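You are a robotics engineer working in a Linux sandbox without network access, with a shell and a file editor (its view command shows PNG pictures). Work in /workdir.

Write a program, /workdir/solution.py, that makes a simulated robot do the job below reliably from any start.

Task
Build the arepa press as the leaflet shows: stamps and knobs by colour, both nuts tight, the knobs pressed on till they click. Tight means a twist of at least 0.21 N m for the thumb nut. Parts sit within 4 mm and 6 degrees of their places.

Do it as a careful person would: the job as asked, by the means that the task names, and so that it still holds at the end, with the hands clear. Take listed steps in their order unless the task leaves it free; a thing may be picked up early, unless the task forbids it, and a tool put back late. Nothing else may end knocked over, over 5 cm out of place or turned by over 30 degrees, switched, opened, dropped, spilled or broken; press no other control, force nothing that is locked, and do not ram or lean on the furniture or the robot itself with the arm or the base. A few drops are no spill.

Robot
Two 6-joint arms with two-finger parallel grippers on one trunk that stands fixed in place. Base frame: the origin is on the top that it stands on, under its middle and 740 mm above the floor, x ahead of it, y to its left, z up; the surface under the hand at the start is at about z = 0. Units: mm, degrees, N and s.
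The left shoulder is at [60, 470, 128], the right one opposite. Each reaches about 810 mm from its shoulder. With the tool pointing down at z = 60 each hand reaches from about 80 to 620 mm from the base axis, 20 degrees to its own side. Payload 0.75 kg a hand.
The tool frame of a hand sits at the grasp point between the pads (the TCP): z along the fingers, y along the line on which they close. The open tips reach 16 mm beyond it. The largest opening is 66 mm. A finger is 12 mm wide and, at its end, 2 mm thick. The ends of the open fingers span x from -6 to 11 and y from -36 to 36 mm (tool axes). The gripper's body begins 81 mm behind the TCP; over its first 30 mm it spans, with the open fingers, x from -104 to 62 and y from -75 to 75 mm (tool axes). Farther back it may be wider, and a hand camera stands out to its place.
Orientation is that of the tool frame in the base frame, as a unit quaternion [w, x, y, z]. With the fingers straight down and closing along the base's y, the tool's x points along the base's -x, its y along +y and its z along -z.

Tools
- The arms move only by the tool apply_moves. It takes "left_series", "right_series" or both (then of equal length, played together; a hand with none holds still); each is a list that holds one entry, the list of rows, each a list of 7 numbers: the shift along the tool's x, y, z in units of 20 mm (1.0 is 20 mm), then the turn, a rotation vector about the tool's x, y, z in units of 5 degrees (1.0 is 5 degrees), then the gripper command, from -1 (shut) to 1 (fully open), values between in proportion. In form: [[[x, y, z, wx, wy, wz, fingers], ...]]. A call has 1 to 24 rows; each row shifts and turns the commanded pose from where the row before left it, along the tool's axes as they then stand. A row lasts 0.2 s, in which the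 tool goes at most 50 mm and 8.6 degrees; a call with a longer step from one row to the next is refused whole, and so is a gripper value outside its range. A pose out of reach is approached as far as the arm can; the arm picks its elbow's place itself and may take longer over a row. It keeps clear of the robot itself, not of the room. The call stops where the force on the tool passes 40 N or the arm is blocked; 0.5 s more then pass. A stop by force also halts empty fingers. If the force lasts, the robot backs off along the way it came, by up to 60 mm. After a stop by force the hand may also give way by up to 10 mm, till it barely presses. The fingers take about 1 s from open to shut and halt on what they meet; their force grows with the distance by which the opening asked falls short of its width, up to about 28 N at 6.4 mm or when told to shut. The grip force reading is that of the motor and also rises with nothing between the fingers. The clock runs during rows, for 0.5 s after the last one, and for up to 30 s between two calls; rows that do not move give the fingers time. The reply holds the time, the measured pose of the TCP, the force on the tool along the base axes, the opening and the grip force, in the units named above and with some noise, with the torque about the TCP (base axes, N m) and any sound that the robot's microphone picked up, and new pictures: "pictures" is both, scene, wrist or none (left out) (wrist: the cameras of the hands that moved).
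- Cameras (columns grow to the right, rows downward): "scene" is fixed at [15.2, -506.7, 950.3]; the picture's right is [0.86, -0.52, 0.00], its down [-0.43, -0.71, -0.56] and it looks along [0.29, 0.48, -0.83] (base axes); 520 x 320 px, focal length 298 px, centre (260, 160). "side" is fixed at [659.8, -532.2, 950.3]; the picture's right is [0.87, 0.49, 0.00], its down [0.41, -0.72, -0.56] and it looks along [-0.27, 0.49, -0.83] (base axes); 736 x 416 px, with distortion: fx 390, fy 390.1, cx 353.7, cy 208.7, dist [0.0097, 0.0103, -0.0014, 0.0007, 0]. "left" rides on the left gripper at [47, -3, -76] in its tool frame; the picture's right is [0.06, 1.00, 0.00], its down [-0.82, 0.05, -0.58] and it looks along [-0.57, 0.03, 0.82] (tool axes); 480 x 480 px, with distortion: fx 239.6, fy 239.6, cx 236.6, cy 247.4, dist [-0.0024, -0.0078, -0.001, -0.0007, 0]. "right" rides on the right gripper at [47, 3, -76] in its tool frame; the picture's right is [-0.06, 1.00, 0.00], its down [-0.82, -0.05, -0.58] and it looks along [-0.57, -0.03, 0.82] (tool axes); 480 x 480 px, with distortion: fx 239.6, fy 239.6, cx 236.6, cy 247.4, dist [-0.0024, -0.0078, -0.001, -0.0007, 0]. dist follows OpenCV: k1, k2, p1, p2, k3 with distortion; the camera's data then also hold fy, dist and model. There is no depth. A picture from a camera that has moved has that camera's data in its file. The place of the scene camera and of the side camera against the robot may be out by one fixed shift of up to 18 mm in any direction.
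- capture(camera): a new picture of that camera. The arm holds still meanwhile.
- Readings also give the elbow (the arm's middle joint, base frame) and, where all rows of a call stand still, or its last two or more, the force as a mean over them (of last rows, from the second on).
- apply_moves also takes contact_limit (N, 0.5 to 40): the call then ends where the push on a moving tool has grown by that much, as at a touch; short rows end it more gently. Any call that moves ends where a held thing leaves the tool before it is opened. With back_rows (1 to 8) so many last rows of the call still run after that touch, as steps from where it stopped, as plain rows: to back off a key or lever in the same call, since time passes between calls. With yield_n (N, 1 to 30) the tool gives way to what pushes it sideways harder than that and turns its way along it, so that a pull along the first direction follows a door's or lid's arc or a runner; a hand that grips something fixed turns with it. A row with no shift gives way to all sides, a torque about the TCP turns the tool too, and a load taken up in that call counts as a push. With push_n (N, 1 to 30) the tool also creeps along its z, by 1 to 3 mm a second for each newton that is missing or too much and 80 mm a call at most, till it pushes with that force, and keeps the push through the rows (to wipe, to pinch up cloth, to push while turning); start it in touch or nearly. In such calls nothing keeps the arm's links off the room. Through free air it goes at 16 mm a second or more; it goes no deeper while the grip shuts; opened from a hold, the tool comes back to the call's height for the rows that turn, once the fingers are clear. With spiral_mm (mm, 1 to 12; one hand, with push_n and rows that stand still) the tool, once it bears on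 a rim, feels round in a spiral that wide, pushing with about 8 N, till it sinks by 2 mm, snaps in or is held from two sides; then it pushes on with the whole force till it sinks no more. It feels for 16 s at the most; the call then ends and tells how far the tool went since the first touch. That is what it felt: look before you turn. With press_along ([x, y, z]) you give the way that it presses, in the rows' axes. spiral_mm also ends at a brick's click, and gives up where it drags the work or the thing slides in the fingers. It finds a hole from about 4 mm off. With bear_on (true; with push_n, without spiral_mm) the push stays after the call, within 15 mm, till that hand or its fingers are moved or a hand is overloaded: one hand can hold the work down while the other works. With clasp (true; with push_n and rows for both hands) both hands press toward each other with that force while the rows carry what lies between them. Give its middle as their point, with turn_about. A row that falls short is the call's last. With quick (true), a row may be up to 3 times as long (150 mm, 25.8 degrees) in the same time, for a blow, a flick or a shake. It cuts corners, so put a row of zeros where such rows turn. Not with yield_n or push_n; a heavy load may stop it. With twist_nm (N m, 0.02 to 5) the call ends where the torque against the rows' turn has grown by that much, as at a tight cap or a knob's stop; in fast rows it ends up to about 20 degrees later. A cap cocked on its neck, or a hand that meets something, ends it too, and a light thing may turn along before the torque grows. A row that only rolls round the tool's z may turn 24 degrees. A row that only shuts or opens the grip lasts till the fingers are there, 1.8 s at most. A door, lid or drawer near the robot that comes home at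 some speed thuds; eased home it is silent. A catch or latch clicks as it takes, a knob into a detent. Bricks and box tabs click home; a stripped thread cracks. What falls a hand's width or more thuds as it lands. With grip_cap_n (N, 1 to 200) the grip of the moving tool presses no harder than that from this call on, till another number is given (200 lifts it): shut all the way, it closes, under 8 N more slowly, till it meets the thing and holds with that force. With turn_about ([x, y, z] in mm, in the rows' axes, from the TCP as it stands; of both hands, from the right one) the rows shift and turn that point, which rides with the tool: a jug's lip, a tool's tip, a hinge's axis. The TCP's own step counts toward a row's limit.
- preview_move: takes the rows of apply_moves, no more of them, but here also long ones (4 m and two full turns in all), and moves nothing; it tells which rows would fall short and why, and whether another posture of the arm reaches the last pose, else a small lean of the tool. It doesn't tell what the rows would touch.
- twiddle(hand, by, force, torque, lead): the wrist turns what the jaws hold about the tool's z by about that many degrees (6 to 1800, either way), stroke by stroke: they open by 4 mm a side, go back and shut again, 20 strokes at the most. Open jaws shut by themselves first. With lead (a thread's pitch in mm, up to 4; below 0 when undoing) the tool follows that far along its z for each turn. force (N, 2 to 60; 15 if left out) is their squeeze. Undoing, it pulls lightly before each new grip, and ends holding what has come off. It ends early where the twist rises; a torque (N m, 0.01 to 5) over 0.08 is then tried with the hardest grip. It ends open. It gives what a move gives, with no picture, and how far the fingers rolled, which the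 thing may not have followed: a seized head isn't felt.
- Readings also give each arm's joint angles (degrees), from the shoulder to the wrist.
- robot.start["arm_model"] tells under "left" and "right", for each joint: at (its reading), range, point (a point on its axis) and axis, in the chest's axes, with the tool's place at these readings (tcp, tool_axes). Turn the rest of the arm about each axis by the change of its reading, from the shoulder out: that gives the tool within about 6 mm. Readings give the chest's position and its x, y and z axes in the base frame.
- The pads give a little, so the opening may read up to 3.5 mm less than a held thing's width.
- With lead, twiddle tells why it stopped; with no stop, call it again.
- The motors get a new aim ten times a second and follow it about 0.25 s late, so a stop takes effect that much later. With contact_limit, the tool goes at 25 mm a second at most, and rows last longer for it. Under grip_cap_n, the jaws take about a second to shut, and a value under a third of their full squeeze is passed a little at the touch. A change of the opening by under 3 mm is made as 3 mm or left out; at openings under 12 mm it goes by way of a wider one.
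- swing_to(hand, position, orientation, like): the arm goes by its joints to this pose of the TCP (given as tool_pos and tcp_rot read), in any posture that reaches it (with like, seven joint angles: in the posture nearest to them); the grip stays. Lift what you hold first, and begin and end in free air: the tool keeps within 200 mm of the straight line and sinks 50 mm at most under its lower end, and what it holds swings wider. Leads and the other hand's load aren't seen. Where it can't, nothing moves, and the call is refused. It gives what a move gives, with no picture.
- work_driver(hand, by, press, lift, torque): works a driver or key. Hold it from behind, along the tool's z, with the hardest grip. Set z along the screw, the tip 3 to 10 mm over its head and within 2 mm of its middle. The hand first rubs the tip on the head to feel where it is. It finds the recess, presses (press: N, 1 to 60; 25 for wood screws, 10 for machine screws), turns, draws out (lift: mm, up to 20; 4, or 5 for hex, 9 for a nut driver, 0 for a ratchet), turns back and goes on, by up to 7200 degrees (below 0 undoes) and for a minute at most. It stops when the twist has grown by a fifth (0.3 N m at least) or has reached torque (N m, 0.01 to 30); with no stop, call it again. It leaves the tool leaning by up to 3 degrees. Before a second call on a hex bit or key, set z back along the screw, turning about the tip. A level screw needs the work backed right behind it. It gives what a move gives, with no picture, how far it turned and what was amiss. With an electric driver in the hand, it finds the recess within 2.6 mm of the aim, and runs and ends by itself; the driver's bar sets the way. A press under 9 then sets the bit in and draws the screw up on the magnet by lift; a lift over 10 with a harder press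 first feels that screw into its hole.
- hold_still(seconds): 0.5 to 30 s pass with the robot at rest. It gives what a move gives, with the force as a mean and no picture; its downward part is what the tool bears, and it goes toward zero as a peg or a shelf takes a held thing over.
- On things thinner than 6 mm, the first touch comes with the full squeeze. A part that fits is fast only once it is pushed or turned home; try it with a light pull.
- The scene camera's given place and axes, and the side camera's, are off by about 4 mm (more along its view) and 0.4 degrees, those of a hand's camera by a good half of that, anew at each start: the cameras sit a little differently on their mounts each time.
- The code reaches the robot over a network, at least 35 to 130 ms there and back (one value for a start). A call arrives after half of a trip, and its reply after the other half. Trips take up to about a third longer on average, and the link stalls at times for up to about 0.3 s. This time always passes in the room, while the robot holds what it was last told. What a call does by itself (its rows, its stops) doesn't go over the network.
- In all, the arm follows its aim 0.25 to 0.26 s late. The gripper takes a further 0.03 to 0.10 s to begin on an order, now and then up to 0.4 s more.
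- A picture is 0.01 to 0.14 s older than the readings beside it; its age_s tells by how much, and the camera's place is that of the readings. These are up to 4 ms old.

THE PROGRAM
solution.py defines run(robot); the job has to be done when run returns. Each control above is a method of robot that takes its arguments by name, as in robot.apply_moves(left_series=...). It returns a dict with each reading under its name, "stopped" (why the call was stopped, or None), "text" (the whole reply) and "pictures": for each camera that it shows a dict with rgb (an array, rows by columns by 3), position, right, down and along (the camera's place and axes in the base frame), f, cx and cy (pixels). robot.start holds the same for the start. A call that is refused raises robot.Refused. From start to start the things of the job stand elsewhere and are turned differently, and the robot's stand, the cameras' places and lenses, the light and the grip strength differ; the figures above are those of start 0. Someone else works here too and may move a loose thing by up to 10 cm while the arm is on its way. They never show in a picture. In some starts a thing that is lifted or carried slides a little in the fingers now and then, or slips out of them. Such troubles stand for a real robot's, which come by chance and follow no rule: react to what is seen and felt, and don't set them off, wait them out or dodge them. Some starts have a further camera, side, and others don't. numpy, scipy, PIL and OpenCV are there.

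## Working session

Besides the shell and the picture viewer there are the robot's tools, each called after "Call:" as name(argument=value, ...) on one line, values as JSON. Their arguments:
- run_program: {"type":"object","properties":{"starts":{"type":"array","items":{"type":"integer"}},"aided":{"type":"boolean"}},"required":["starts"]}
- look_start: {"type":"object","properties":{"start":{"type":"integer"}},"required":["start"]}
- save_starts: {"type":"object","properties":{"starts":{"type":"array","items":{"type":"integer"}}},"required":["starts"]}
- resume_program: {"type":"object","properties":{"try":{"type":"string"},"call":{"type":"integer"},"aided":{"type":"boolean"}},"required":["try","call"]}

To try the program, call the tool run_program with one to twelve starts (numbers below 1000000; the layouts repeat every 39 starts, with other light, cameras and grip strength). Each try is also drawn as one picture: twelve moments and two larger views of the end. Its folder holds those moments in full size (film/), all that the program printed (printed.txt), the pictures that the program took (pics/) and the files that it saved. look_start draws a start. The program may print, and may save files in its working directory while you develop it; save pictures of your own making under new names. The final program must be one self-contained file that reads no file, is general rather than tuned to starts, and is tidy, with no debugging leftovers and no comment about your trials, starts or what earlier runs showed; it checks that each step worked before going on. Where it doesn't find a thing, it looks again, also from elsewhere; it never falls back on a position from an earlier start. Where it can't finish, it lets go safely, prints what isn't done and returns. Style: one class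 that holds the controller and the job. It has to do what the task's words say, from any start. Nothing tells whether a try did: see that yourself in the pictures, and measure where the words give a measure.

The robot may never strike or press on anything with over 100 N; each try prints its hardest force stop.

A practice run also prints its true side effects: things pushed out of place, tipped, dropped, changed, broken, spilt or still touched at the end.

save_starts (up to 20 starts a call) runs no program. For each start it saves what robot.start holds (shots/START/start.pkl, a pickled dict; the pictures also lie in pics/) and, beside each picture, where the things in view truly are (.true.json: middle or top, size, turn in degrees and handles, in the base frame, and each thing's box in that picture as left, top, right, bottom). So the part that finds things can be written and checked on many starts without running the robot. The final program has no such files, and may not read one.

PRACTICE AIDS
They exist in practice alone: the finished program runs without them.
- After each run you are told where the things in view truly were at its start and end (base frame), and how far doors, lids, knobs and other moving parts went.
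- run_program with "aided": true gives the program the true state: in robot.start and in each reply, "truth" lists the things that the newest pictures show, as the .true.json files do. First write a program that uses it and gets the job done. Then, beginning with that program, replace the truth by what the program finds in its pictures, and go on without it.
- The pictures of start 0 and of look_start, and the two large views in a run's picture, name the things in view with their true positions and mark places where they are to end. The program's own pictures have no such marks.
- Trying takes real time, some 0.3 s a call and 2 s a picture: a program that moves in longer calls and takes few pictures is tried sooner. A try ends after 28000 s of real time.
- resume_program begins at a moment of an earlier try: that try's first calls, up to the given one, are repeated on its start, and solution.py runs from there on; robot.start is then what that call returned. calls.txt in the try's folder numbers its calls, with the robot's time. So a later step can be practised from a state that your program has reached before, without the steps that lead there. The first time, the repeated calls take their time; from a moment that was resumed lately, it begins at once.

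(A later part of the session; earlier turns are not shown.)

```bash
cd /workdir; cat > nt <<'E'
#!/bin/bash
# nt RUN_start from_state to_state [extra grep -v patterns]
d=$1; a=$2; b=$3; shift 3
sed -n "/STATE $a t/,/STATE $b t/p" /workdir/runs/$d/notes.txt | grep -v -e line_up -e "before grip" "${@/#/-e}" | sed 's/  */ /g; s/apply_moves //; s/; the commanded pose is now the measured one//' | cut -c1-${W:-260}
E
chmod +x nt; W=420 ./nt 012_start0 10 17 refind " bed "; echo; W=330 ./nt 012_start3 10 14 refind " bed "
```

```text
 320 STATE 10 t 671.4 real 668
 320 PLAN bridge None 0.0 [288. -46.8 11.5] left 20 2.1 True
 329 gripped 33.8 27.7
 332 hold 123 0.84 [ 0.1 -0.2 -3.4 -0.2 0.5 0. ]
 332 est [ -1.5 28.5 148.4] true [ -1. 29. 149.] tilt 2 1
 336 lined [ -0.3 0.3 134.3]
 337 sunk [ -1.1 -0.2 117.5] [-12.5, 13.5, -7.0]
 338 down [-0. -0.5 75.4] [4.6, -2.4, 14.9]
 342 home 137 0.77 [-1.2 0.8 -0.7] 0.42
 342 est [-1.3 0.8 81.3] true [ 1. 1. 82.] tilt 0 0
 342 STATE 11 t 718.8 real 720
 342 PLAN nut None -162.0 [562. -8.1 0. ] right 35 9.5 False
 351 gripped 30.0 27.9
 355 hold 50 0.72 [-2.3 0.3 3.8 0.2 -0.1 -0. ]
 359 PLAN nut None -162.0 [212. -27.5 -0. ] left 0 0.0 True
 369 PLAN nut None -162.0 [210.5 -31.8 0. ] left 0 0.0 True
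 380 gripped 28.5 28.2
 384 hold 52 0.83 [-1.7 -0.2 -0.5 -0. 0.1 0. ]
 390 lined [ 0.7 0.3 108.2]
 391 sunk [-0.1 0.2 94.6] [-1.0, -0.2, 4.4]
 !! 393 twiddle fingers rolled: 143.0 strokes: 5 stopped: the arm has no room for the strokes
 393 twiddled [ -0.4 0.7 111.2] 30.0 [-0.04, 0.2, 0.06] [-41.5 -59.8 73.9 -1.6 77.4 166.8]
 !! 395 twiddle fingers rolled: 137.0 strokes: 4
 395 twiddled [ 3.4 1. 98.6] 65.7 [0.15, 0.02, -0.03] [-42.2 -58.3 74.2 -0.7 76.1 175.4]
 !! 397 twiddle fingers rolled: 3.0 strokes: 3
 397 twiddled [ 3.7 2.6 100.8] 65.7 [0.1, 0.2, 0.02] [-42.3 -57.3 72.2 -0.3 78.3 175.2]
 !! 399 twiddle fingers rolled: 3.0 strokes: 3 stopped: the arm has no room for the strokes
 399 twiddled [ 1. 4.6 105.4] 28.1 [0.25, 0.16, 0.06] [-42.1 -57.3 71.3 0.1 79.6 157.8]
 !! 401 twiddle fingers rolled: 69.0 strokes: 4 stopped: the arm has no room for the strokes
 401 twiddled [ 0.9 3.8 103.2] 29.3 [0.09, -0.2, 0.05] [-42.2 -57.1 71.5 0.3 79.5 163.4]
 !! 403 twiddle fingers rolled: 23.0 strokes: 3 stopped: the arm has no room for the strokes
 403 twiddled [ 0.2 3.4 104.2] 30.0 [0.27, 0.11, 0.07] [-42.4 -57.2 71.3 0.6 79.9 150.7]
 !! 405 twiddle fingers rolled: 134.0 strokes: 4
 405 twiddled [ 0.7 1.7 102.9] 65.7 [0.16, 0.04, 0.03] [-42.8 -56.9 71.2 1.2 80.4 160.3]
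 410 home 59 0.92 [-0.4 0.2 3.8] 0.09
 410 STATE 12 t 1164.9 real 1318
 410 PLAN nut None 162.0 [561.9 -99.6 0. ] right 20 5.8 False
 422 gripped 29.6 28.6
 426 hold 45 0.93 [-0.3 0.1 -0. 0. -0.2 -0. ]
 430 PLAN nut None 162.0 [ 138.5 -209.8 -0. ] right 0 0.0 True
 438 gripped 29.6 28.4
 441 hold 55 0.75 [0.7 0.1 0.3 0. 0.2 0. ]
 443 lined [ 0.1 -0.3 108.7]
 444 sunk [-0.9 -1.1 94.4] [-0.2, 0.3, 3.9]
 !! 446 twiddle fingers rolled: 168.0 strokes: 5 stopped: the arm has no room for the strokes
 446 twiddled [ -2.4 0.1 110.3] 30.4 [0.12, -0.15, 0.11] [ 44.5 -54.9 67. -1.9 80.6 147.8]
 !! 448 twiddle fingers rolled: 214.0 strokes: 6 stopped: the arm has no room for the strokes
 448 twiddled [ -3.9 0.8 113.8] 28.5 [-0.13, 0.31, 0.05] [ 44.4 -54.9 66.3 -1.6 81.1 156.1]
 !! 450 twiddle stopped: the force on the tool changed by as much as was asked fingers rolled: 60.0 strokes: 1
 450 twiddled [ -4.2 1.4 141.4] 66.1 [0.28, -0.11, -0.03] [ 43.9 -55. 61.2 -0.8 87. 95.4]
Traceback (most recent call last):
 File "solution.py", line 1494, in run
 if STEP not in SKIP: b.fit_part(*STEPS[STEP])
 ~~~~~~~~~~^^^^^^^^^^^^^^
 File "solution.py", line 1431, in fit_part
 if self.carry_on(kind, colour, slot):
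 ~~~~~~~~~~~~~^^^^^^^^^^^^^^^^^^^^
 File "solution.py", line 1408, in carry_on
 self.screw_on(part, plan, slot, bed)
 ~~~~~~~~~~~~~^^^^^^^^^^^^^^^^^^^^^^^
 File "solution.py", line 1363, in screw_on
 self.show(self.see(hand), part, bed, slot)
 ~~~~~~~~^^^^^^
 File "solution.py", line 1478, in see
 v=super().see(hand); v.n=s.robot.n
 File "solution.py", line 1032, in see
 self.play(hand, [np.zeros(6)], pictures="wrist")
 ~~~~~~~~~^^^^^^^^^^^^^^^^^^^^^^^^^^^^^^^^^^^^^^^
 File "solution.py", line 920, in play
 self.reply = self.robot.apply_moves(**{hand + "_series": [rows[first:first + 24]]}, **{"pictures": "none", **options})
 ~~~~~~~~~~~~~~~~~~~~~~^^^^^^^^^^^^^^^^^^^^^^^^^^^^^^^^^^^^^^^^^^^^^^^^^^^^^^^^^^^^^^^^^^^^^^^^^^^^^^^^^^^
 File "solution.py", line 1460, in f
 o=getattr(s.r,k)(**a); s.n+=1
Refused: 1.003030303030303 is not a number from -1 to 1

 330 STATE 10 t 673.1 real 645
 330 PLAN bridge None 0.0 [ 95.1 -111.1 10.9] right 20 4.4 True
 339 gripped 33.9 26.2
 343 hold 126 0.94 [-0.3 0.1 0.5 -0.3 -1. -0.1]
 343 est [ 3.4 24.2 147.8] true [ 2.4 23. 148. ] tilt 2 0
 346 lined [ -0.1 0.8 132. ]
 347 sunk [ 1.1 -0.4 115.2] [-5.7, -5.7, -3.8]
 348 down [-0.1 0.4 75.9] [2.6, 0.3, 16.7]
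 352 home 139 0.76 [ 1.5 -0.3 0.1] 0.18
 352 est [ 1.6 -0.3 82.1] true [ 0. -1. 82.] tilt 0 0
 352 STATE 11 t 719.7 real 692
 352 PLAN nut None -162.0 [413.5 -80.1 0. ] right 0 4.0 False
 359 gripped 29.9 26.0
 363 hold 54 0.87 [ 0.2 0.2 -0.7 -0. -0.2 -0. ]
 367 PLAN nut None -162.0 [182.5 2.6 0. ] left 0 0.0 True
 377 gripped 29.7 25.9
 380 hold 55 0.78 [ 0.6 0.1 -0.3 0. 0. -0. ]
 384 lined [ 0.3 0.6 110.2]
 385 sunk [-0.4 -0.1 94.8] [1.3, -1.4, 3.7]
 !! 387 twiddle fingers rolled: 153.0 strokes: 5
 387 twiddled [ 0.6 1.4 104.3] 65.8 [-0.01, 0.05, 0.01] [-59.8 -53.6 66. 3.8 79.3 175.2]
 !! 389 twiddle fingers rolled: 3.0 strokes: 3 stopped: the arm has no room for the strokes
 389 twiddled [ 0.9 -0.6 58.7] 48.6 [-0.17, -0.34, -0.28] [-60.9 -51.1 71.1 6.1 71.9 176.4]
 !! 391 twiddle stopped: the force on the tool changed by as much as was asked fingers rolled: 1.0 strokes: 1
 391 twiddled [ 2.3 -3.1 33.7] 65.6 [-0.57, -0.05, -0.1] [-61.8 -48.6 71.9 7.4 69.6 175.7]
 !! 393 twiddle fingers rolled: 3.0 strokes: 3
 393 twiddled [ 1.2 -4.7 36.3] 65.6 [0.29, 0.23, -0.02] [-63.4 -47. 69. 10.9 74.2 175.4]
 !! 395 twiddle fingers rolled: 0.0 strokes: 0 stopped: the grip shut on nothing
 395 twiddled [-4.6 -6.2 37.8] 39.6 [-0.07, 0.19, -0.12] [-63.3 -46.8 68.6 10.9 76.4 175.9]
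 !! 397 twiddle fingers rolled: 0.0 strokes: 0 stopped: the jaws are shut, and hold nothing
 397 twiddled [-4.3 -5.9 37.2] 39.8 [0.07, 0.15, -0.23] [-63.4 -46.9 68.9 11.2 75.8 176. ]
 !! 399 twiddle fingers rolled: 0.0 strokes: 0 stopped: the jaws are shut, and hold nothing
 399 twiddled [-3.9 -5.9 36.8] 39.8 [-0.48, 0.23, -0.2] [-63.3 -47. 69.1 10.9 75.5 175.9]
 404 home 72 0.57 [-1.1 -3.5 5.6] 0.64
 404 STATE 12 t 1083.9 real 1274
 404 PLAN nut None 162.0 [ 452.3 -241.8 0. ] right 0 0.2 True
 !! 405 left hand out of reach, approached as far as the arm can: row 2 (row 2: joint 6 at its end (1 is at the shoulder); short by 13.0 mm and 1.0 degrees)
 !! 406 left hand out of reach, approached as far as the arm can: row 9 (row 9: the arm is stretched; short by 10.0 mm and 6.0 degrees)
 414 gripped 28.6 26.1
 417 hold 50 0.68 [-0. -0.1 0. 0. -0.1 0. ]
 419 lined [ -0.5 0.2 109.2]
 420 sunk [-1.2 0.1 94.4] [-3.2, -2.5, 1.5]
 !! 422 twiddle fingers rolled: 205.0 strokes: 6 stopped: the arm has no room for the strokes
 422 twiddled [ -2.1 1.1 104.7] 30.4 [0.23, -0.02, 0.05] [ 41.2 -78.2 101.1 0.3 69.3 166.1]
 !! 424 twiddle fingers rolled: 3.0 strokes: 3 stopped: the arm has no room for the strokes
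 424 twiddled [-1.2 -0.2 98.2] 28.2 [-0.13, 0.15, -0.1] [ 41. -77.3 101.4 0.7 69.3 175.7]
 !! 426 twiddle fingers rolled: 1.0 strokes: 3 stopped: the arm has no room for the strokes
 426 twiddled [-2.7 -0. 88.8] 40.9 [-0.18, 0.04, 0.29] [ 41.1 -76.7 102.7 0.6 66.8 150.6]
 !! 428 twiddle fingers rolled: 28.0 strokes: 2 stopped: the twist at the wrist rose to the torque asked for
 428 twiddled [-0.9 -2.8 86.6] 62.5 [-0.16, 0.02, 0.07] [ 41.1 -76.4 102.7 0.8 67.5 147.2]
 !! 430 twiddle fingers rolled: 2.0 strokes: 3 stopped: the twist at the wrist rose to the torque asked for
 430 twiddled [-4.9 -1. 82.5] 65.6 [-0.16, 0.26, -0.02] [ 41.5 -74.9 101.7 0.6 67.7 136.2]
 !! 432 twiddle stopped: the force on the tool changed by as much as was asked fingers rolled: 2.0 strokes: 2
 432 twiddled [-6.9 2.4 97.1] 66.0 [0.37, -0.14, -0.01] [ 41. -75.2 99. 1.4 71.1 174.2]
 !! 434 twiddle fingers rolled: 57.0 strokes: 1 stopped: the grip shut on nothing
 434 twiddled [-2.5 1. 98.9] 34.3 [-0.09, -0.29, -0.14] [ 41. -75.3 98.9 0.5 72.2 112.3]
 439 home 58 0.74 [ 1.1 -2.6 3.4] 0.09
 439 STATE 13 t 1505.3 real 1857
 439 PLAN knob yellow -108.0 [557.8 183.8 0. ] left 20 1.6 True
 !! 441 stops so far: 1, the hardest at 40 N stopped in row 7 (left hand): the force on the tool passed its limit at 40 N (the readings are from after the stop)
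 441 TROUBLE the left hand was stopped on its way: stopped in row 7 (left hand): the force on the tool passed its limit at 40 N (the readings are from after the stop)
 441 PLAN knob yellow -108.0 [557.8 183.8 0. ] left 20 1.6 True
 !! 442 stops so far: 1, the hardest at 40 N
 !! 443 stops so far: 1, the hardest at 40 N
 !! 444 stops so far: 1, the hardest at 40 N
 !! 445 stops so far: 1, the hardest at 40 N
 !! 446 stops so far: 1, the hardest at 40 N
 !! 447 stops so far: 1, the hardest at 40 N
 !! 448 stops so far: 1, the hardest at 40 N
 !! 449 stops so far: 1, the hardest at 40 N
 449 gripped 36.3 25.5
 !! 450 stops so far: 1, the hardest at 40 N
 !! 451 stops so far: 1, the hardest at 40 N
 !! 452 stops so far: 1, the hardest at 40 N
 452 hold 74 0.95 [-1.1 0.3 2.4 0. -0. 0. ]
 452 est [ 2.9 2. 164.5] true [ 3.2 19.4 165. ] tilt 2 
 !! 453 stops so far: 1, the hardest at 40 N
 !! 454 stops so far: 1, the hardest at 40 N
 454 lined [ -0.2 0.4 132.1]
 !! 455 stops so far: 1, the hardest at 40 N
 455 sunk [ -0.5 0.8 115.8] [-2.9, 3.5, 1.3]
 !! 456 stops so far: 1, the hardest at 40 N
 456 pressed [ 3.4 4.2 86.9] [3.1, -4.8, 12.0]
 !! 457 stops so far: 1, the hardest at 40 N
 457 pressed [ 7.5 8.9 82.1] [4.3, -3.7, 28.7]
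 !! 458 stops so far: 1, the hardest at 40 N
 !! 459 heard: thud stops so far: 1, the hardest at 40 N
 !! 460 stops so far: 1, the hardest at 40 N
 !! 461 stops so far: 1, the hardest at 40 N
 461 home 104 0.05 [1.8 1.4 1.4] 0.07
 461 STATE 14 t 1553.1 real 1928
```

```bash
cd /workdir && ls && wc -l src/*.py && cat mk && cat nt && cat src/d_plan.py
```

```text
__pycache__
c10.py
c11.py
c12.py
c13.py
c14.py
c15.py
c16.py
c17.py
c18.py
c2.py
c3.py
c4.py
c5.py
c6.py
c7.py
c8.py
c9.py
calib.py
dev_base.py
dv.py
e.py
kin.py
mk
mock.py
nt
ov.py
pics
runs
s1.py
s2.py
s3.py
s4.py
s5.py
s6.py
shots
solution.py
src
start0
tmp
tools.py
  175 src/a_geom.py
  220 src/b_view.py
  314 src/c_shapes.py
  164 src/d_plan.py
  260 src/e_move.py
  319 src/f_job.py
   47 src/z_dev.py
 1499 total
#!/bin/bash
cd /workdir; cat src/[a-f]_*.py src/z_dev.py > solution.py; printf '%s\n' "$@" >> solution.py; python -m py_compile solution.py
#!/bin/bash
# nt RUN_start from_state to_state [extra grep -v patterns]
d=$1; a=$2; b=$3; shift 3
sed -n "/STATE $a t/,/STATE $b t/p" /workdir/runs/$d/notes.txt | grep -v -e line_up -e "before grip" "${@/#/-e}" | sed 's/  */ /g; s/apply_moves //; s/; the commanded pose is now the measured one//' | cut -c1-${W:-260}

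# ---------------------------------------------------------------- room to move

PINCH = np.array([2.5, 0.0, 8.0])  # the middle of the pads, in the tool frame
TRAVEL_Z = 178.0  # hands and loads travel above this height
ROBOT_COLUMNS = [(-20.0, 0.0, 62.0, 2000.0), (60.0, 470.0, 80.0, 190.0), (60.0, -470.0, 80.0, 190.0)]

# Per kind of part: the point of it (height) and of the tool that meet in a grip, its width there, how wide the
# fingers open for it, the heights over the bench at which its foot meets its place and comes to rest,
# from where (y and z on the bed, from the entry) the place is viewed, and how far the tool may lean.
LEANS = (0, 10, 20, 28, 35)
HANDLING = {kind: SimpleNamespace(**dict(zip(("grip_z", "pinch", "width", "opening", "entry", "seat", "hover", "leans"), row))) for kind, *row in (
    ("ring", 20.0, PINCH, 56.0, 66.0, PLATE_Z, 15.0, (0, 22), LEANS),
    ("stamp", 84.0, PINCH, 10.0, 36.0, 43.0, 15.0, (0, 20), LEANS),
    ("sleeve", 42.0, PINCH, 24.0, 44.0, 104.0, PLATE_Z, (0, 22), LEANS),
    ("bridge", 11.0, PINCH, 34.0, 52.0, 127.0, 76.0, (25, 20), LEANS),
    ("nut", 14.0, PINCH * UP, 31.0, 48.0, 104.0, 88.0, (0, 18), (0, 4, 8, 12)),
    ("knob", 20.0, PINCH, 38.0, 54.0, 127.0, 114.0, (0, 36), LEANS))}


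def box_skin(x0, x1, y0, y1, z0, z1, spacing=13.0):
    """Points on the faces of a box."""
    axes = [np.linspace(a, b, 2 + int((b - a) / spacing)) for a, b in ((x0, x1), (y0, y1), (z0, z1))]
    points = np.array(list(itertools.product(*axes)))
    return points[((points == points.min(0)) | (points == points.max(0))).any(1)]


HAND_BODY = np.vstack([box_skin(-30, 30, -75, 75, -120, -81), box_skin(30, 62, -24, 24, -98, -75),
                       box_skin(-104, -30, -48, 48, -130, -100, 16)] + [circle((0, 0, z), 45, 12)[0] for z in (-160, -190, -220)])
FINGER = np.vstack([box_skin(x0, x1, 0, thickness, z, z, 9) for z, x0, x1, thickness in (
    (17, -3, 8, 2), (5, -7, 10, 7), (-8, -12, 13, 13), (-20, -17, 16, 19), (-32, -21, 20, 27), (-44, -25, 25, 36),
    (-56, -28, 28, 42), (-68, -28, 28, 42))])


def hand_points(opening):
    finger = FINGER + (0, opening / 2, 0)
    return np.vstack([finger, finger * (1, -1, 1), HAND_BODY])


def part_points(kind):
    return box_skin(-180, 180, -17, 17, 0, 12, 20) if kind == "bridge" else np.vstack(BODIES[kind])[::4]


def make_room(bed, leaflet, parts, floor=0.0):
    """What stands higher than the floor, as upright cylinders (x, y, radius, top) and boxes (frame, half size, top)."""
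    cylinders, boxes = list(ROBOT_COLUMNS), []
    if bed is not None:
        cylinders += [(*carry(bed, (x, 0, 0))[:2], 4.0, 104.0) for x in POST_X]
        boxes.append((inv(bed @ pose((0, -2, 0))), (182, 54), PLATE_Z))
    for part in parts:
        if part.kind == "bridge":
            level = pose(part.pose[:3, 3], rot_z(heading(part.pose)))
            boxes.append((inv(level), (180, 18), carry(part.pose, BODIES["bridge"][0])[:, 2].max()))
        else:
            cylinders += [(*part.pose[:2, 3], max(r for r, _ in piece), part.pose[2, 3] + piece[-1][1]) for piece in PROFILES[part.kind]]
    return SimpleNamespace(cylinders=np.array([c for c in cylinders if c[3] > floor + 2]), boxes=[b for b in boxes if b[2] > floor + 2],
                           leaflet=None if leaflet is None else inv(leaflet))


def clearance(room, points):
    """Each point's distance from the nearest thing in the room."""
    x, y, radius, top = room.cylinders.T
    aside = np.hypot(points[:, :1] - x, points[:, 1:2] - y) - radius
    gaps = [np.hypot(np.maximum(aside, 0), np.maximum(points[:, 2:] - top, 0)).min(1)]
    for frame, half, top in room.boxes:
        aside = np.maximum(abs(carry(frame, points)[:, :2]) - half, 0)
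        gaps.append(np.hypot(norm(aside, axis=1), np.maximum(points[:, 2] - top, 0)))
    if room.leaflet is not None:
        x, y, z = carry(room.leaflet, points).T
        off_face = np.maximum(z * cos(LEAFLET_SLOPE) - y * sin(LEAFLET_SLOPE), z - LEAFLET_HEIGHT)
        gaps.append(np.hypot(np.maximum(off_face, 0), np.maximum(abs(x) - LEAFLET_HALF_WIDTH, 0)))
    return np.min(gaps, axis=0)


def reach_cost(arm, a):
    """Zero for an easy posture, growing toward full stretch, infinite beyond what the arm does well."""
    if a is None or a[2] < radians(17) or a[4] < radians(12) or (a < arm.low + 0.07).any() or (a > arm.high - 0.07).any():
        return np.inf
    return (max(0.0, 50 - degrees(a[2])) / 12) ** 2


def higher(arm, a):
    """The posture some 18 mm above a: straight up, or by the shoulder where the arm would stretch too far."""
    tool = forward(arm, a)
    straight = inverse(arm, raised(tool, 18))
    if straight is not None and straight[2] > radians(38):
        return straight
    return a - np.eye(6)[1] * 18 / norm(tool[:2, 3] - arm.shoulder[:2])


def climb(arm, a, points, room=None):
    """Postures from a upward, till the points (tool frame) are at travelling height and clear of the room."""
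    path = [a]
    while len(path) < 16:
        world = carry(true_pose(arm, path[-1]), points)
        if world[:, 2].min() >= TRAVEL_Z and (room is None or clearance(room, world).min() > 20):
            break
        path.append(higher(arm, path[-1]))
    return path


def straight(arm, start, end, spacing=10.0):
    """Postures along a straight line between two tool poses, without the first; those out of reach are left out."""
    step = step_between(start, end, start[:3, 3])
    count = max(1, int(np.ceil(norm(step[:3]) / spacing)))
    path = [readings_for(arm, nudged(start, step * i / count, start[:3, 3])) for i in range(1, count + 1)]
    return [a for a in path if a is not None and a[2] > radians(9)]


def azimuth_deg(arm, point):
    return degrees(atan2(point[1] - arm.shoulder[1], point[0] - arm.shoulder[0]))


def grip_pose(kind, part_pose, yaw_deg, lean_deg):
    """The tool's pose when it holds the part; the yaw counts from the part's own x axis."""
    R = pointing_down(yaw_deg, lean_deg)
    return part_pose @ pose(UP * HANDLING[kind].grip_z - R @ HANDLING[kind].pinch, R)


def pinched(kind, seen):
    """A part's pose in the tool frame once the pads have squared it up, from its pose there before they closed."""
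    R = rot_y(-atan2(seen[0, 2], -seen[2, 2])) @ np.diag([-1.0, 1.0, -1.0])
    grip = UP * HANDLING[kind].grip_z
    return pose(carry(seen, grip) * (1, 0, 1) - R @ grip, R)


def backed_off(tool, distance=62.0):
    return tool @ pose((0, 0, -distance))


def best_grip(arm, room, kind, part_pose, lean_deg, rise, bound=np.inf):
    """The cheapest way to come at a part, or its place, with this lean: (cost, yaw). The part must rise straight by rise."""
    ahead = azimuth_deg(arm, part_pose[:3, 3]) - degrees(heading(part_pose))
    yaws = [0.0, 180.0, -180.0, 360.0] if kind == "bridge" else [ahead + turn for turn in range(-105, 106, 15)]
    options = []
    for yaw in yaws:
        tool = grip_pose(kind, part_pose, yaw, lean_deg)
        stops = [readings_for(arm, T) for T in (tool, raised(tool, rise / 2), raised(tool, rise), backed_off(tool, 30), backed_off(tool))]
        cost = max(reach_cost(arm, a) for a in stops) + ((yaw - ahead) / 70) ** 2
        options.append((cost, yaw, stops))
    best, points = (bound, None), hand_points(HANDLING[kind].opening)
    for cost, yaw, stops in sorted(options, key=lambda option: option[0]):
        if cost >= best[0]:
            break
        stops += climb(arm, stops[2], points)[2::2] + climb(arm, stops[4], points)[2::2]
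        gaps = np.min([clearance(room, carry(true_pose(arm, a), points)) for a in stops], axis=0)
        gap = min(gaps[:2 * len(FINGER)].min() + 4, gaps[2 * len(FINGER):].min())
        cost += np.inf if gap < 7 else (max(0.0, 20 - gap) / 5) ** 2
        if cost < best[0]:
            best = (cost, yaw)
    return best if best[1] is not None else (np.inf, None)


def viewpoint(arm, target, turn_deg=0.0, height=205.0, least_lean=0):
    """A posture, with the fingers at this height, from which the camera sees the target well; or None."""
    yaw = azimuth_deg(arm, target) + turn_deg
    for lean in range(least_lean, 46, 5):
        R, gaze = pointing_down(yaw, lean), pointing_down(yaw, lean + 9)[:, 2]
        camera = R @ (47, 0, -76)
        a = readings_for(arm, pose(target + gaze * (height + camera[2] - target[2]) / gaze[2] - camera, R))
        if reach_cost(arm, a) < 2:
            return a
    return None
```

```bash
cd /workdir && cat src/e_move.py
```

```text
# ---------------------------------------------------------------- the controller and the job

HANDS = ("right", "left")
SIDE = {"left": 1, "right": -1}
FRICTION_LAG = np.radians([0.08, 0.70, 0.33, 0.28, 0.27, 0.15])  # how far each joint stops short of its aim
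SHOULDER = np.eye(6)[1]

# Poses of the left tool as (x, y, z, yaw, lean); the right hand mirrors them.
PARKED = (290, 470, 270, -10, 0)
SURVEY = [(300, 500, 270, 0, 0), (440, 510, 250, 0, 10), (540, 400, 235, 0, 25), (460, 300, 250, 0, 10), (330, 280, 280, 0, 0),
          (170, 320, 290, 0, -5), (70, 215, 280, -70, -5), (160, 100, 260, -30, 0), (290, 70, 240, 10, 15)]
# Views for the left hand as (x and y on the bed, turn, height, least lean).
BED_VIEWS = [(-20, -15, 50, 215, 10), (-20, -15, -35, 235, 0), (-60, -15, 10, 200, 25), (-100, 130, 30, 215, 10), (30, 150, 30, 230, 20)]


class PressBuilder:
    """Moves the two arms, keeps a map of the bench, and builds the press."""

    def __init__(self, robot):
        self.robot, self.reply = robot, robot.start
        chest = np.round(robot.start["chest position"])
        self.arms = {hand: make_arm(robot.start["arm_model"][hand], chest) for hand in HANDS}
        self.aim = {hand: self.joints(hand) for hand in HANDS}
        self.aim_doubt = {hand: 2.0 for hand in HANDS}
        self.lag = {hand: np.zeros(6) for hand in HANDS}
        self.fingers = {hand: 1.0 for hand in HANDS}
        self.camera_shift = {hand: np.eye(4) for hand in HANDS}
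        self.bed = self.leaflet = self.held = self.busy_hand = self.clutter = None
        self.parts, self.fixes = [], []

    # ------------------------------------------------------------ moving

    def joints(self, hand):
        return read_joints(self.arms[hand], self.reply, hand)

    def tool(self, hand):
        return true_pose(self.arms[hand], self.joints(hand))

    def opening(self, hand):
        return self.reply[hand + "_opening"]

    def play(self, hand, steps, **options):
        """Sends steps of the commanded pose (tool axes); returns why the robot stopped early, or None."""
        rows = [[*map(float, np.r_[step[:3] / 20, np.degrees(step[3:]) / 5]), self.fingers[hand]] for step in steps]
        for first in range(0, len(rows), 24):
            self.reply = self.robot.apply_moves(**{hand + "_series": [rows[first:first + 24]]}, **{"pictures": "none", **options})
            if self.reply["stopped"] or "push_n" in options:
                self.forget_aim(hand)
                return self.reply["stopped"]
        return None

    def forget_aim(self, hand):
        """For when the robot has moved the commanded pose by itself."""
        self.aim[hand], self.lag[hand], self.aim_doubt[hand] = self.joints(hand), np.zeros(6), 2.0

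    def drive(self, hand, path, pace=36.0, **options):
        """Takes the joints through these readings, aiming past each by what friction holds back."""
        at, steps = self.aim[hand] - self.lag[hand], []
        for goal in path:
            self.lag[hand] = np.where(abs(goal - at) > radians(0.04), np.sign(goal - at) * FRICTION_LAG, self.lag[hand])
            steps += self.steps_between(self.arms[hand], self.aim[hand], goal + self.lag[hand], pace)
            at, self.aim[hand] = goal, goal + self.lag[hand]
        return self.play(hand, steps + [np.zeros(6)], **options)

    def correct_aim(self, hand):
        """After a move through free air: the readings tell a little about where the commanded pose is."""
        gain = self.aim_doubt[hand] / (self.aim_doubt[hand] + 1)
        self.aim[hand] = self.aim[hand] + gain * (self.joints(hand) + self.lag[hand] - self.aim[hand])
        self.aim_doubt[hand] = gain + 0.04

    @staticmethod
    def steps_between(arm, start, end, pace):
        for count in itertools.count(1):
            poses = [forward(arm, start + (end - start) * i / count) for i in range(count + 1)]
            steps = [step_between(np.eye(4), inv(A) @ B, np.zeros(3)) for A, B in zip(poses, poses[1:])]
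            if all(norm(step[:3]) <= pace and norm(step[3:]) <= radians(7.5) for step in steps):
                return steps

    def glide(self, hand, tool, spacing=20.0, **options):
        """Moves the tool straight to a pose."""
        return self.drive(hand, straight(self.arms[hand], self.tool(hand), tool, spacing), **options)

    def room(self, without=None, floor=0.0):
        others = [part for part in self.parts if part is not without and part is not self.held]
        return make_room(self.bed, self.leaflet, others, floor)

    def travel(self, hand, goal):
        """Goes up, across and down to a posture. The other hand is parked first."""
        if self.busy_hand not in (None, hand):
            self.park(self.busy_hand)
        self.busy_hand = hand
        arm, room, points = self.arms[hand], self.room(), hand_points(self.opening(hand))
        if self.held:
            points = np.vstack([points, carry(self.held.in_hand, part_points(self.held.kind))])
        up, down = climb(arm, self.joints(hand), points), climb(arm, goal, points)[::-1]
        count = len(self.steps_between(arm, up[-1], down[0], 32.0))
        across = [climb(arm, up[-1] + (down[0] - up[-1]) * i / count, points, room)[-1] for i in range(count + 1)]
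        stopped = self.drive(hand, up[2::2] + up[-1:] + across + down[:1] + down[2:-1:2] + [goal])
        if stopped:
            raise RuntimeError(f"the {hand} hand was stopped on its way: {stopped}")
        self.correct_aim(hand)

    def posture(self, hand, x, y, z, yaw, lean):
        return readings_for(self.arms[hand], pose((x, y * SIDE[hand], z), pointing_down(yaw * SIDE[hand], lean)))

    def park(self, hand):
        self.busy_hand = hand
        self.travel(hand, self.posture(hand, *PARKED))
        self.busy_hand = None

    def set_fingers(self, hand, opening):
        self.fingers[hand] = float(np.clip(opening / 33 - 1, -1, 1))
        self.play(hand, [np.zeros(6)] * 2)

    def line_up(self, hand, tool, gap, point, tolerance):
        """Comes to rest about gap mm above a pose, such that the shoulder alone takes a point of the tool there.

        Friction forbids small moves, so each try backs all joints off and brings them in again the same way.
        Returns by how much the point will miss sideways."""
        arm = self.arms[hand]
        there, below = readings_for(arm, tool), readings_for(arm, raised(tool, -5))
        if there is None or below is None:
            raise RuntimeError("the place is out of reach")
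        goal = there - SHOULDER * gap / norm(tool[:2, 3] - arm.shoulder[:2])
        back = np.where(below < there, 1.0, -1.0) * np.radians([0.7, 1.5, 0.9, 1.0, 1.2, 1.0])
        trim = -SHOULDER * radians(0.4)
        for attempt in range(8):
            self.drive(hand, [goal + trim + back * share for share in (1, 1, 0.7, 0.45, 0.25, 0.1, 0)])
            miss = carry(self.lowered(hand, point, carry(tool, point)[2])[1], point) - carry(tool, point)
            error = self.joints(hand) - goal
            self.note("line_up", miss, np.degrees(error))
            if norm(miss) < tolerance * (1 + 0.12 * attempt) and abs(error[1:]).max() < radians(0.6 + 0.1 * attempt):
                break
            trim = trim - error * (0.9 if attempt == 0 else 0.5)
        return norm(miss)

    def sink(self, hand, depth, **options):
        """Lowers the tool by the shoulder alone, while friction holds the other joints."""
        lever = norm(self.tool(hand)[:2, 3] - self.arms[hand].shoulder[:2])
        start = self.aim[hand] - self.lag[hand]
        self.lag[hand] = self.lag[hand] * (0.3 + 0.7 * SHOULDER)
        steps = self.steps_between(self.arms[hand], self.aim[hand], start + self.lag[hand], 10.0)
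        self.aim[hand] = start + self.lag[hand] + SHOULDER * depth / lever
        steps += self.steps_between(self.arms[hand], start + self.lag[hand], self.aim[hand], 3.0)
        return self.play(hand, steps + [np.zeros(6)], **options)

    def lowered(self, hand, point, height):
        """The posture and tool pose at which the shoulder alone has brought a point of the tool to this height."""
        arm, a = self.arms[hand], self.joints(hand)
        for _ in range(3):
            at = carry(true_pose(arm, a), point)
            a = a + SHOULDER * (at[2] - height) / norm(at[:2] - arm.shoulder[:2])
        return a, true_pose(arm, a)

    # ------------------------------------------------------------ seeing

    def see(self, hand):
        self.play(hand, [np.zeros(6)], pictures="wrist")
        view = make_view(self.reply["pictures"][hand], read_pose(self.reply, hand))
        view.hand, view.joints, view.opening, view.fix = hand, self.joints(hand), self.opening(hand), None
        view.given_mount = view.mount
        self.situate(view)
        hide_fingers(view, view.tool, view.opening)
        return view

    def situate(self, view):
        view.mount = self.camera_shift[view.hand] @ view.given_mount
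        view.tool = true_pose(self.arms[view.hand], view.joints)
        view.camera = view.tool @ view.mount

    def look_at(self, hand, target, **manner):
        """A view of a point from travelling height, or None if this hand can't get one."""
        a = viewpoint(self.arms[hand], np.asarray(target, float), **manner)
        if a is None:
            return None
        self.travel(hand, a)
        return self.see(hand)

    def find_camera(self, hand, views):
        """Learns from the outline of the open fingers where the camera truly sits on the hand."""
        fits = []
        for view in views:
            bare = SimpleNamespace(**{**vars(view), "camera": view.given_mount, "free": np.ones_like(view.free)})
            fits.append(fit_pose([bare], np.eye(4), lambda *_: finger_edges(view.opening), spread_of(2.5, 0.01), (14, 9, 6, 4, 2)))
        best = sorted(fits, key=lambda fit: -fit.support)[:5]
        self.camera_shift[hand] = pose(-np.median([fit.pose[:3, 3] for fit in best], axis=0))
        for view in views:
            self.situate(view)

    def learn_from(self, views):
        """Calibrates the arms with all sights of the bed, these included."""
        for second_pass in (False, True):
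            fixes = self.fixes + [view.fix for view in views if view.fix]
            if fixes:
                self.bed = calibrate(self.arms, fixes)
            for view in views:
                self.situate(view)
                if not second_pass and not view.fix and any(fix.hand == view.hand for fix in fixes):
                    fit_bed(view, self.bed, spread_of(4, 1), 8)
        self.fixes = fixes

    def survey(self):
        """Looks over the whole bench with both hands and calibrates them on the bed. Returns the views."""
        all_views = []
        self.park("left")
        for hand in HANDS:
            views = []
            for place in SURVEY:
                self.travel(hand, self.posture(hand, *place))
                views.append(self.see(hand))
            self.find_camera(hand, views)
            beds = [bed for bed in map(find_bed, views) if bed is not None]
            rough = beds[-1] if beds else self.bed if self.bed is not None else pose((400, 0, 0), rot_z(-pi / 2))
            for x, y, turn, height, lean in BED_VIEWS:
                target = carry(rough, (x * SIDE[hand], y, 0)) * (1, 1, 0)
                view = self.look_at(hand, target, turn_deg=turn * SIDE[hand], height=height, least_lean=lean)
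                if view:
                    find_bed(view)
                    views.append(view)
            if sum(view.fix is not None for view in views) < 2:
                raise RuntimeError("the bed was not found")
            self.learn_from(views)
            all_views += views
        for view in all_views:
            self.situate(view)
        return all_views

    def on_open_bench(self, points):
        """Which of these points lie clear of the bed, the leaflet and the robot."""
        on_bed = carry(inv(self.bed), points)
        free = (abs(on_bed[..., 0]) > 188) | (abs(on_bed[..., 1] + 2) > 60)
        if self.leaflet is not None:
            on_leaflet = carry(inv(self.leaflet), points)
            free &= (abs(on_leaflet[..., 0]) > LEAFLET_HALF_WIDTH) | (on_leaflet[..., 1] < -5)
        for x, y, radius, _ in ROBOT_COLUMNS:
            free &= np.hypot(points[..., 0] - x, points[..., 1] - y) > radius + 10
        return free

    def take_stock(self, views):
        """Adds the parts that these views show to the map, as far as they are still missing from it."""
        if self.leaflet is None:
            self.leaflet = find_leaflet(views, self.bed)
        if not self.stock("bridge"):
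            fit = find_bridge(views, self.on_open_bench)
            if fit:
                self.parts.append(new_part("bridge", None, fit.pose))
        for kind, colour, needed in ([(kind, colour, 1) for kind in ("stamp", "knob") for colour in COLOURS]
                                     + [("ring", None, 4), ("sleeve", None, 2), ("nut", None, 2)]):
            for score, spot in find_round_parts(views, kind, colour, self.is_vacant) if len(self.stock(kind, colour)) < needed else []:
                if score > LEAST_SCORE[kind] and len(self.stock(kind, colour)) < needed and self.is_vacant(spot):
                    self.parts.append(new_part(kind, colour, pose(spot)))

    def stock(self, kind, colour=None):
        return [part for part in self.parts if (part.kind, part.colour) == (kind, colour)]

    def is_vacant(self, spot, without=None):
        """Whether a part not yet on the map could stand at this spot."""
        return bool(self.on_open_bench(spot)) and clearance(self.room(without), spot[None])[0] > 6
```

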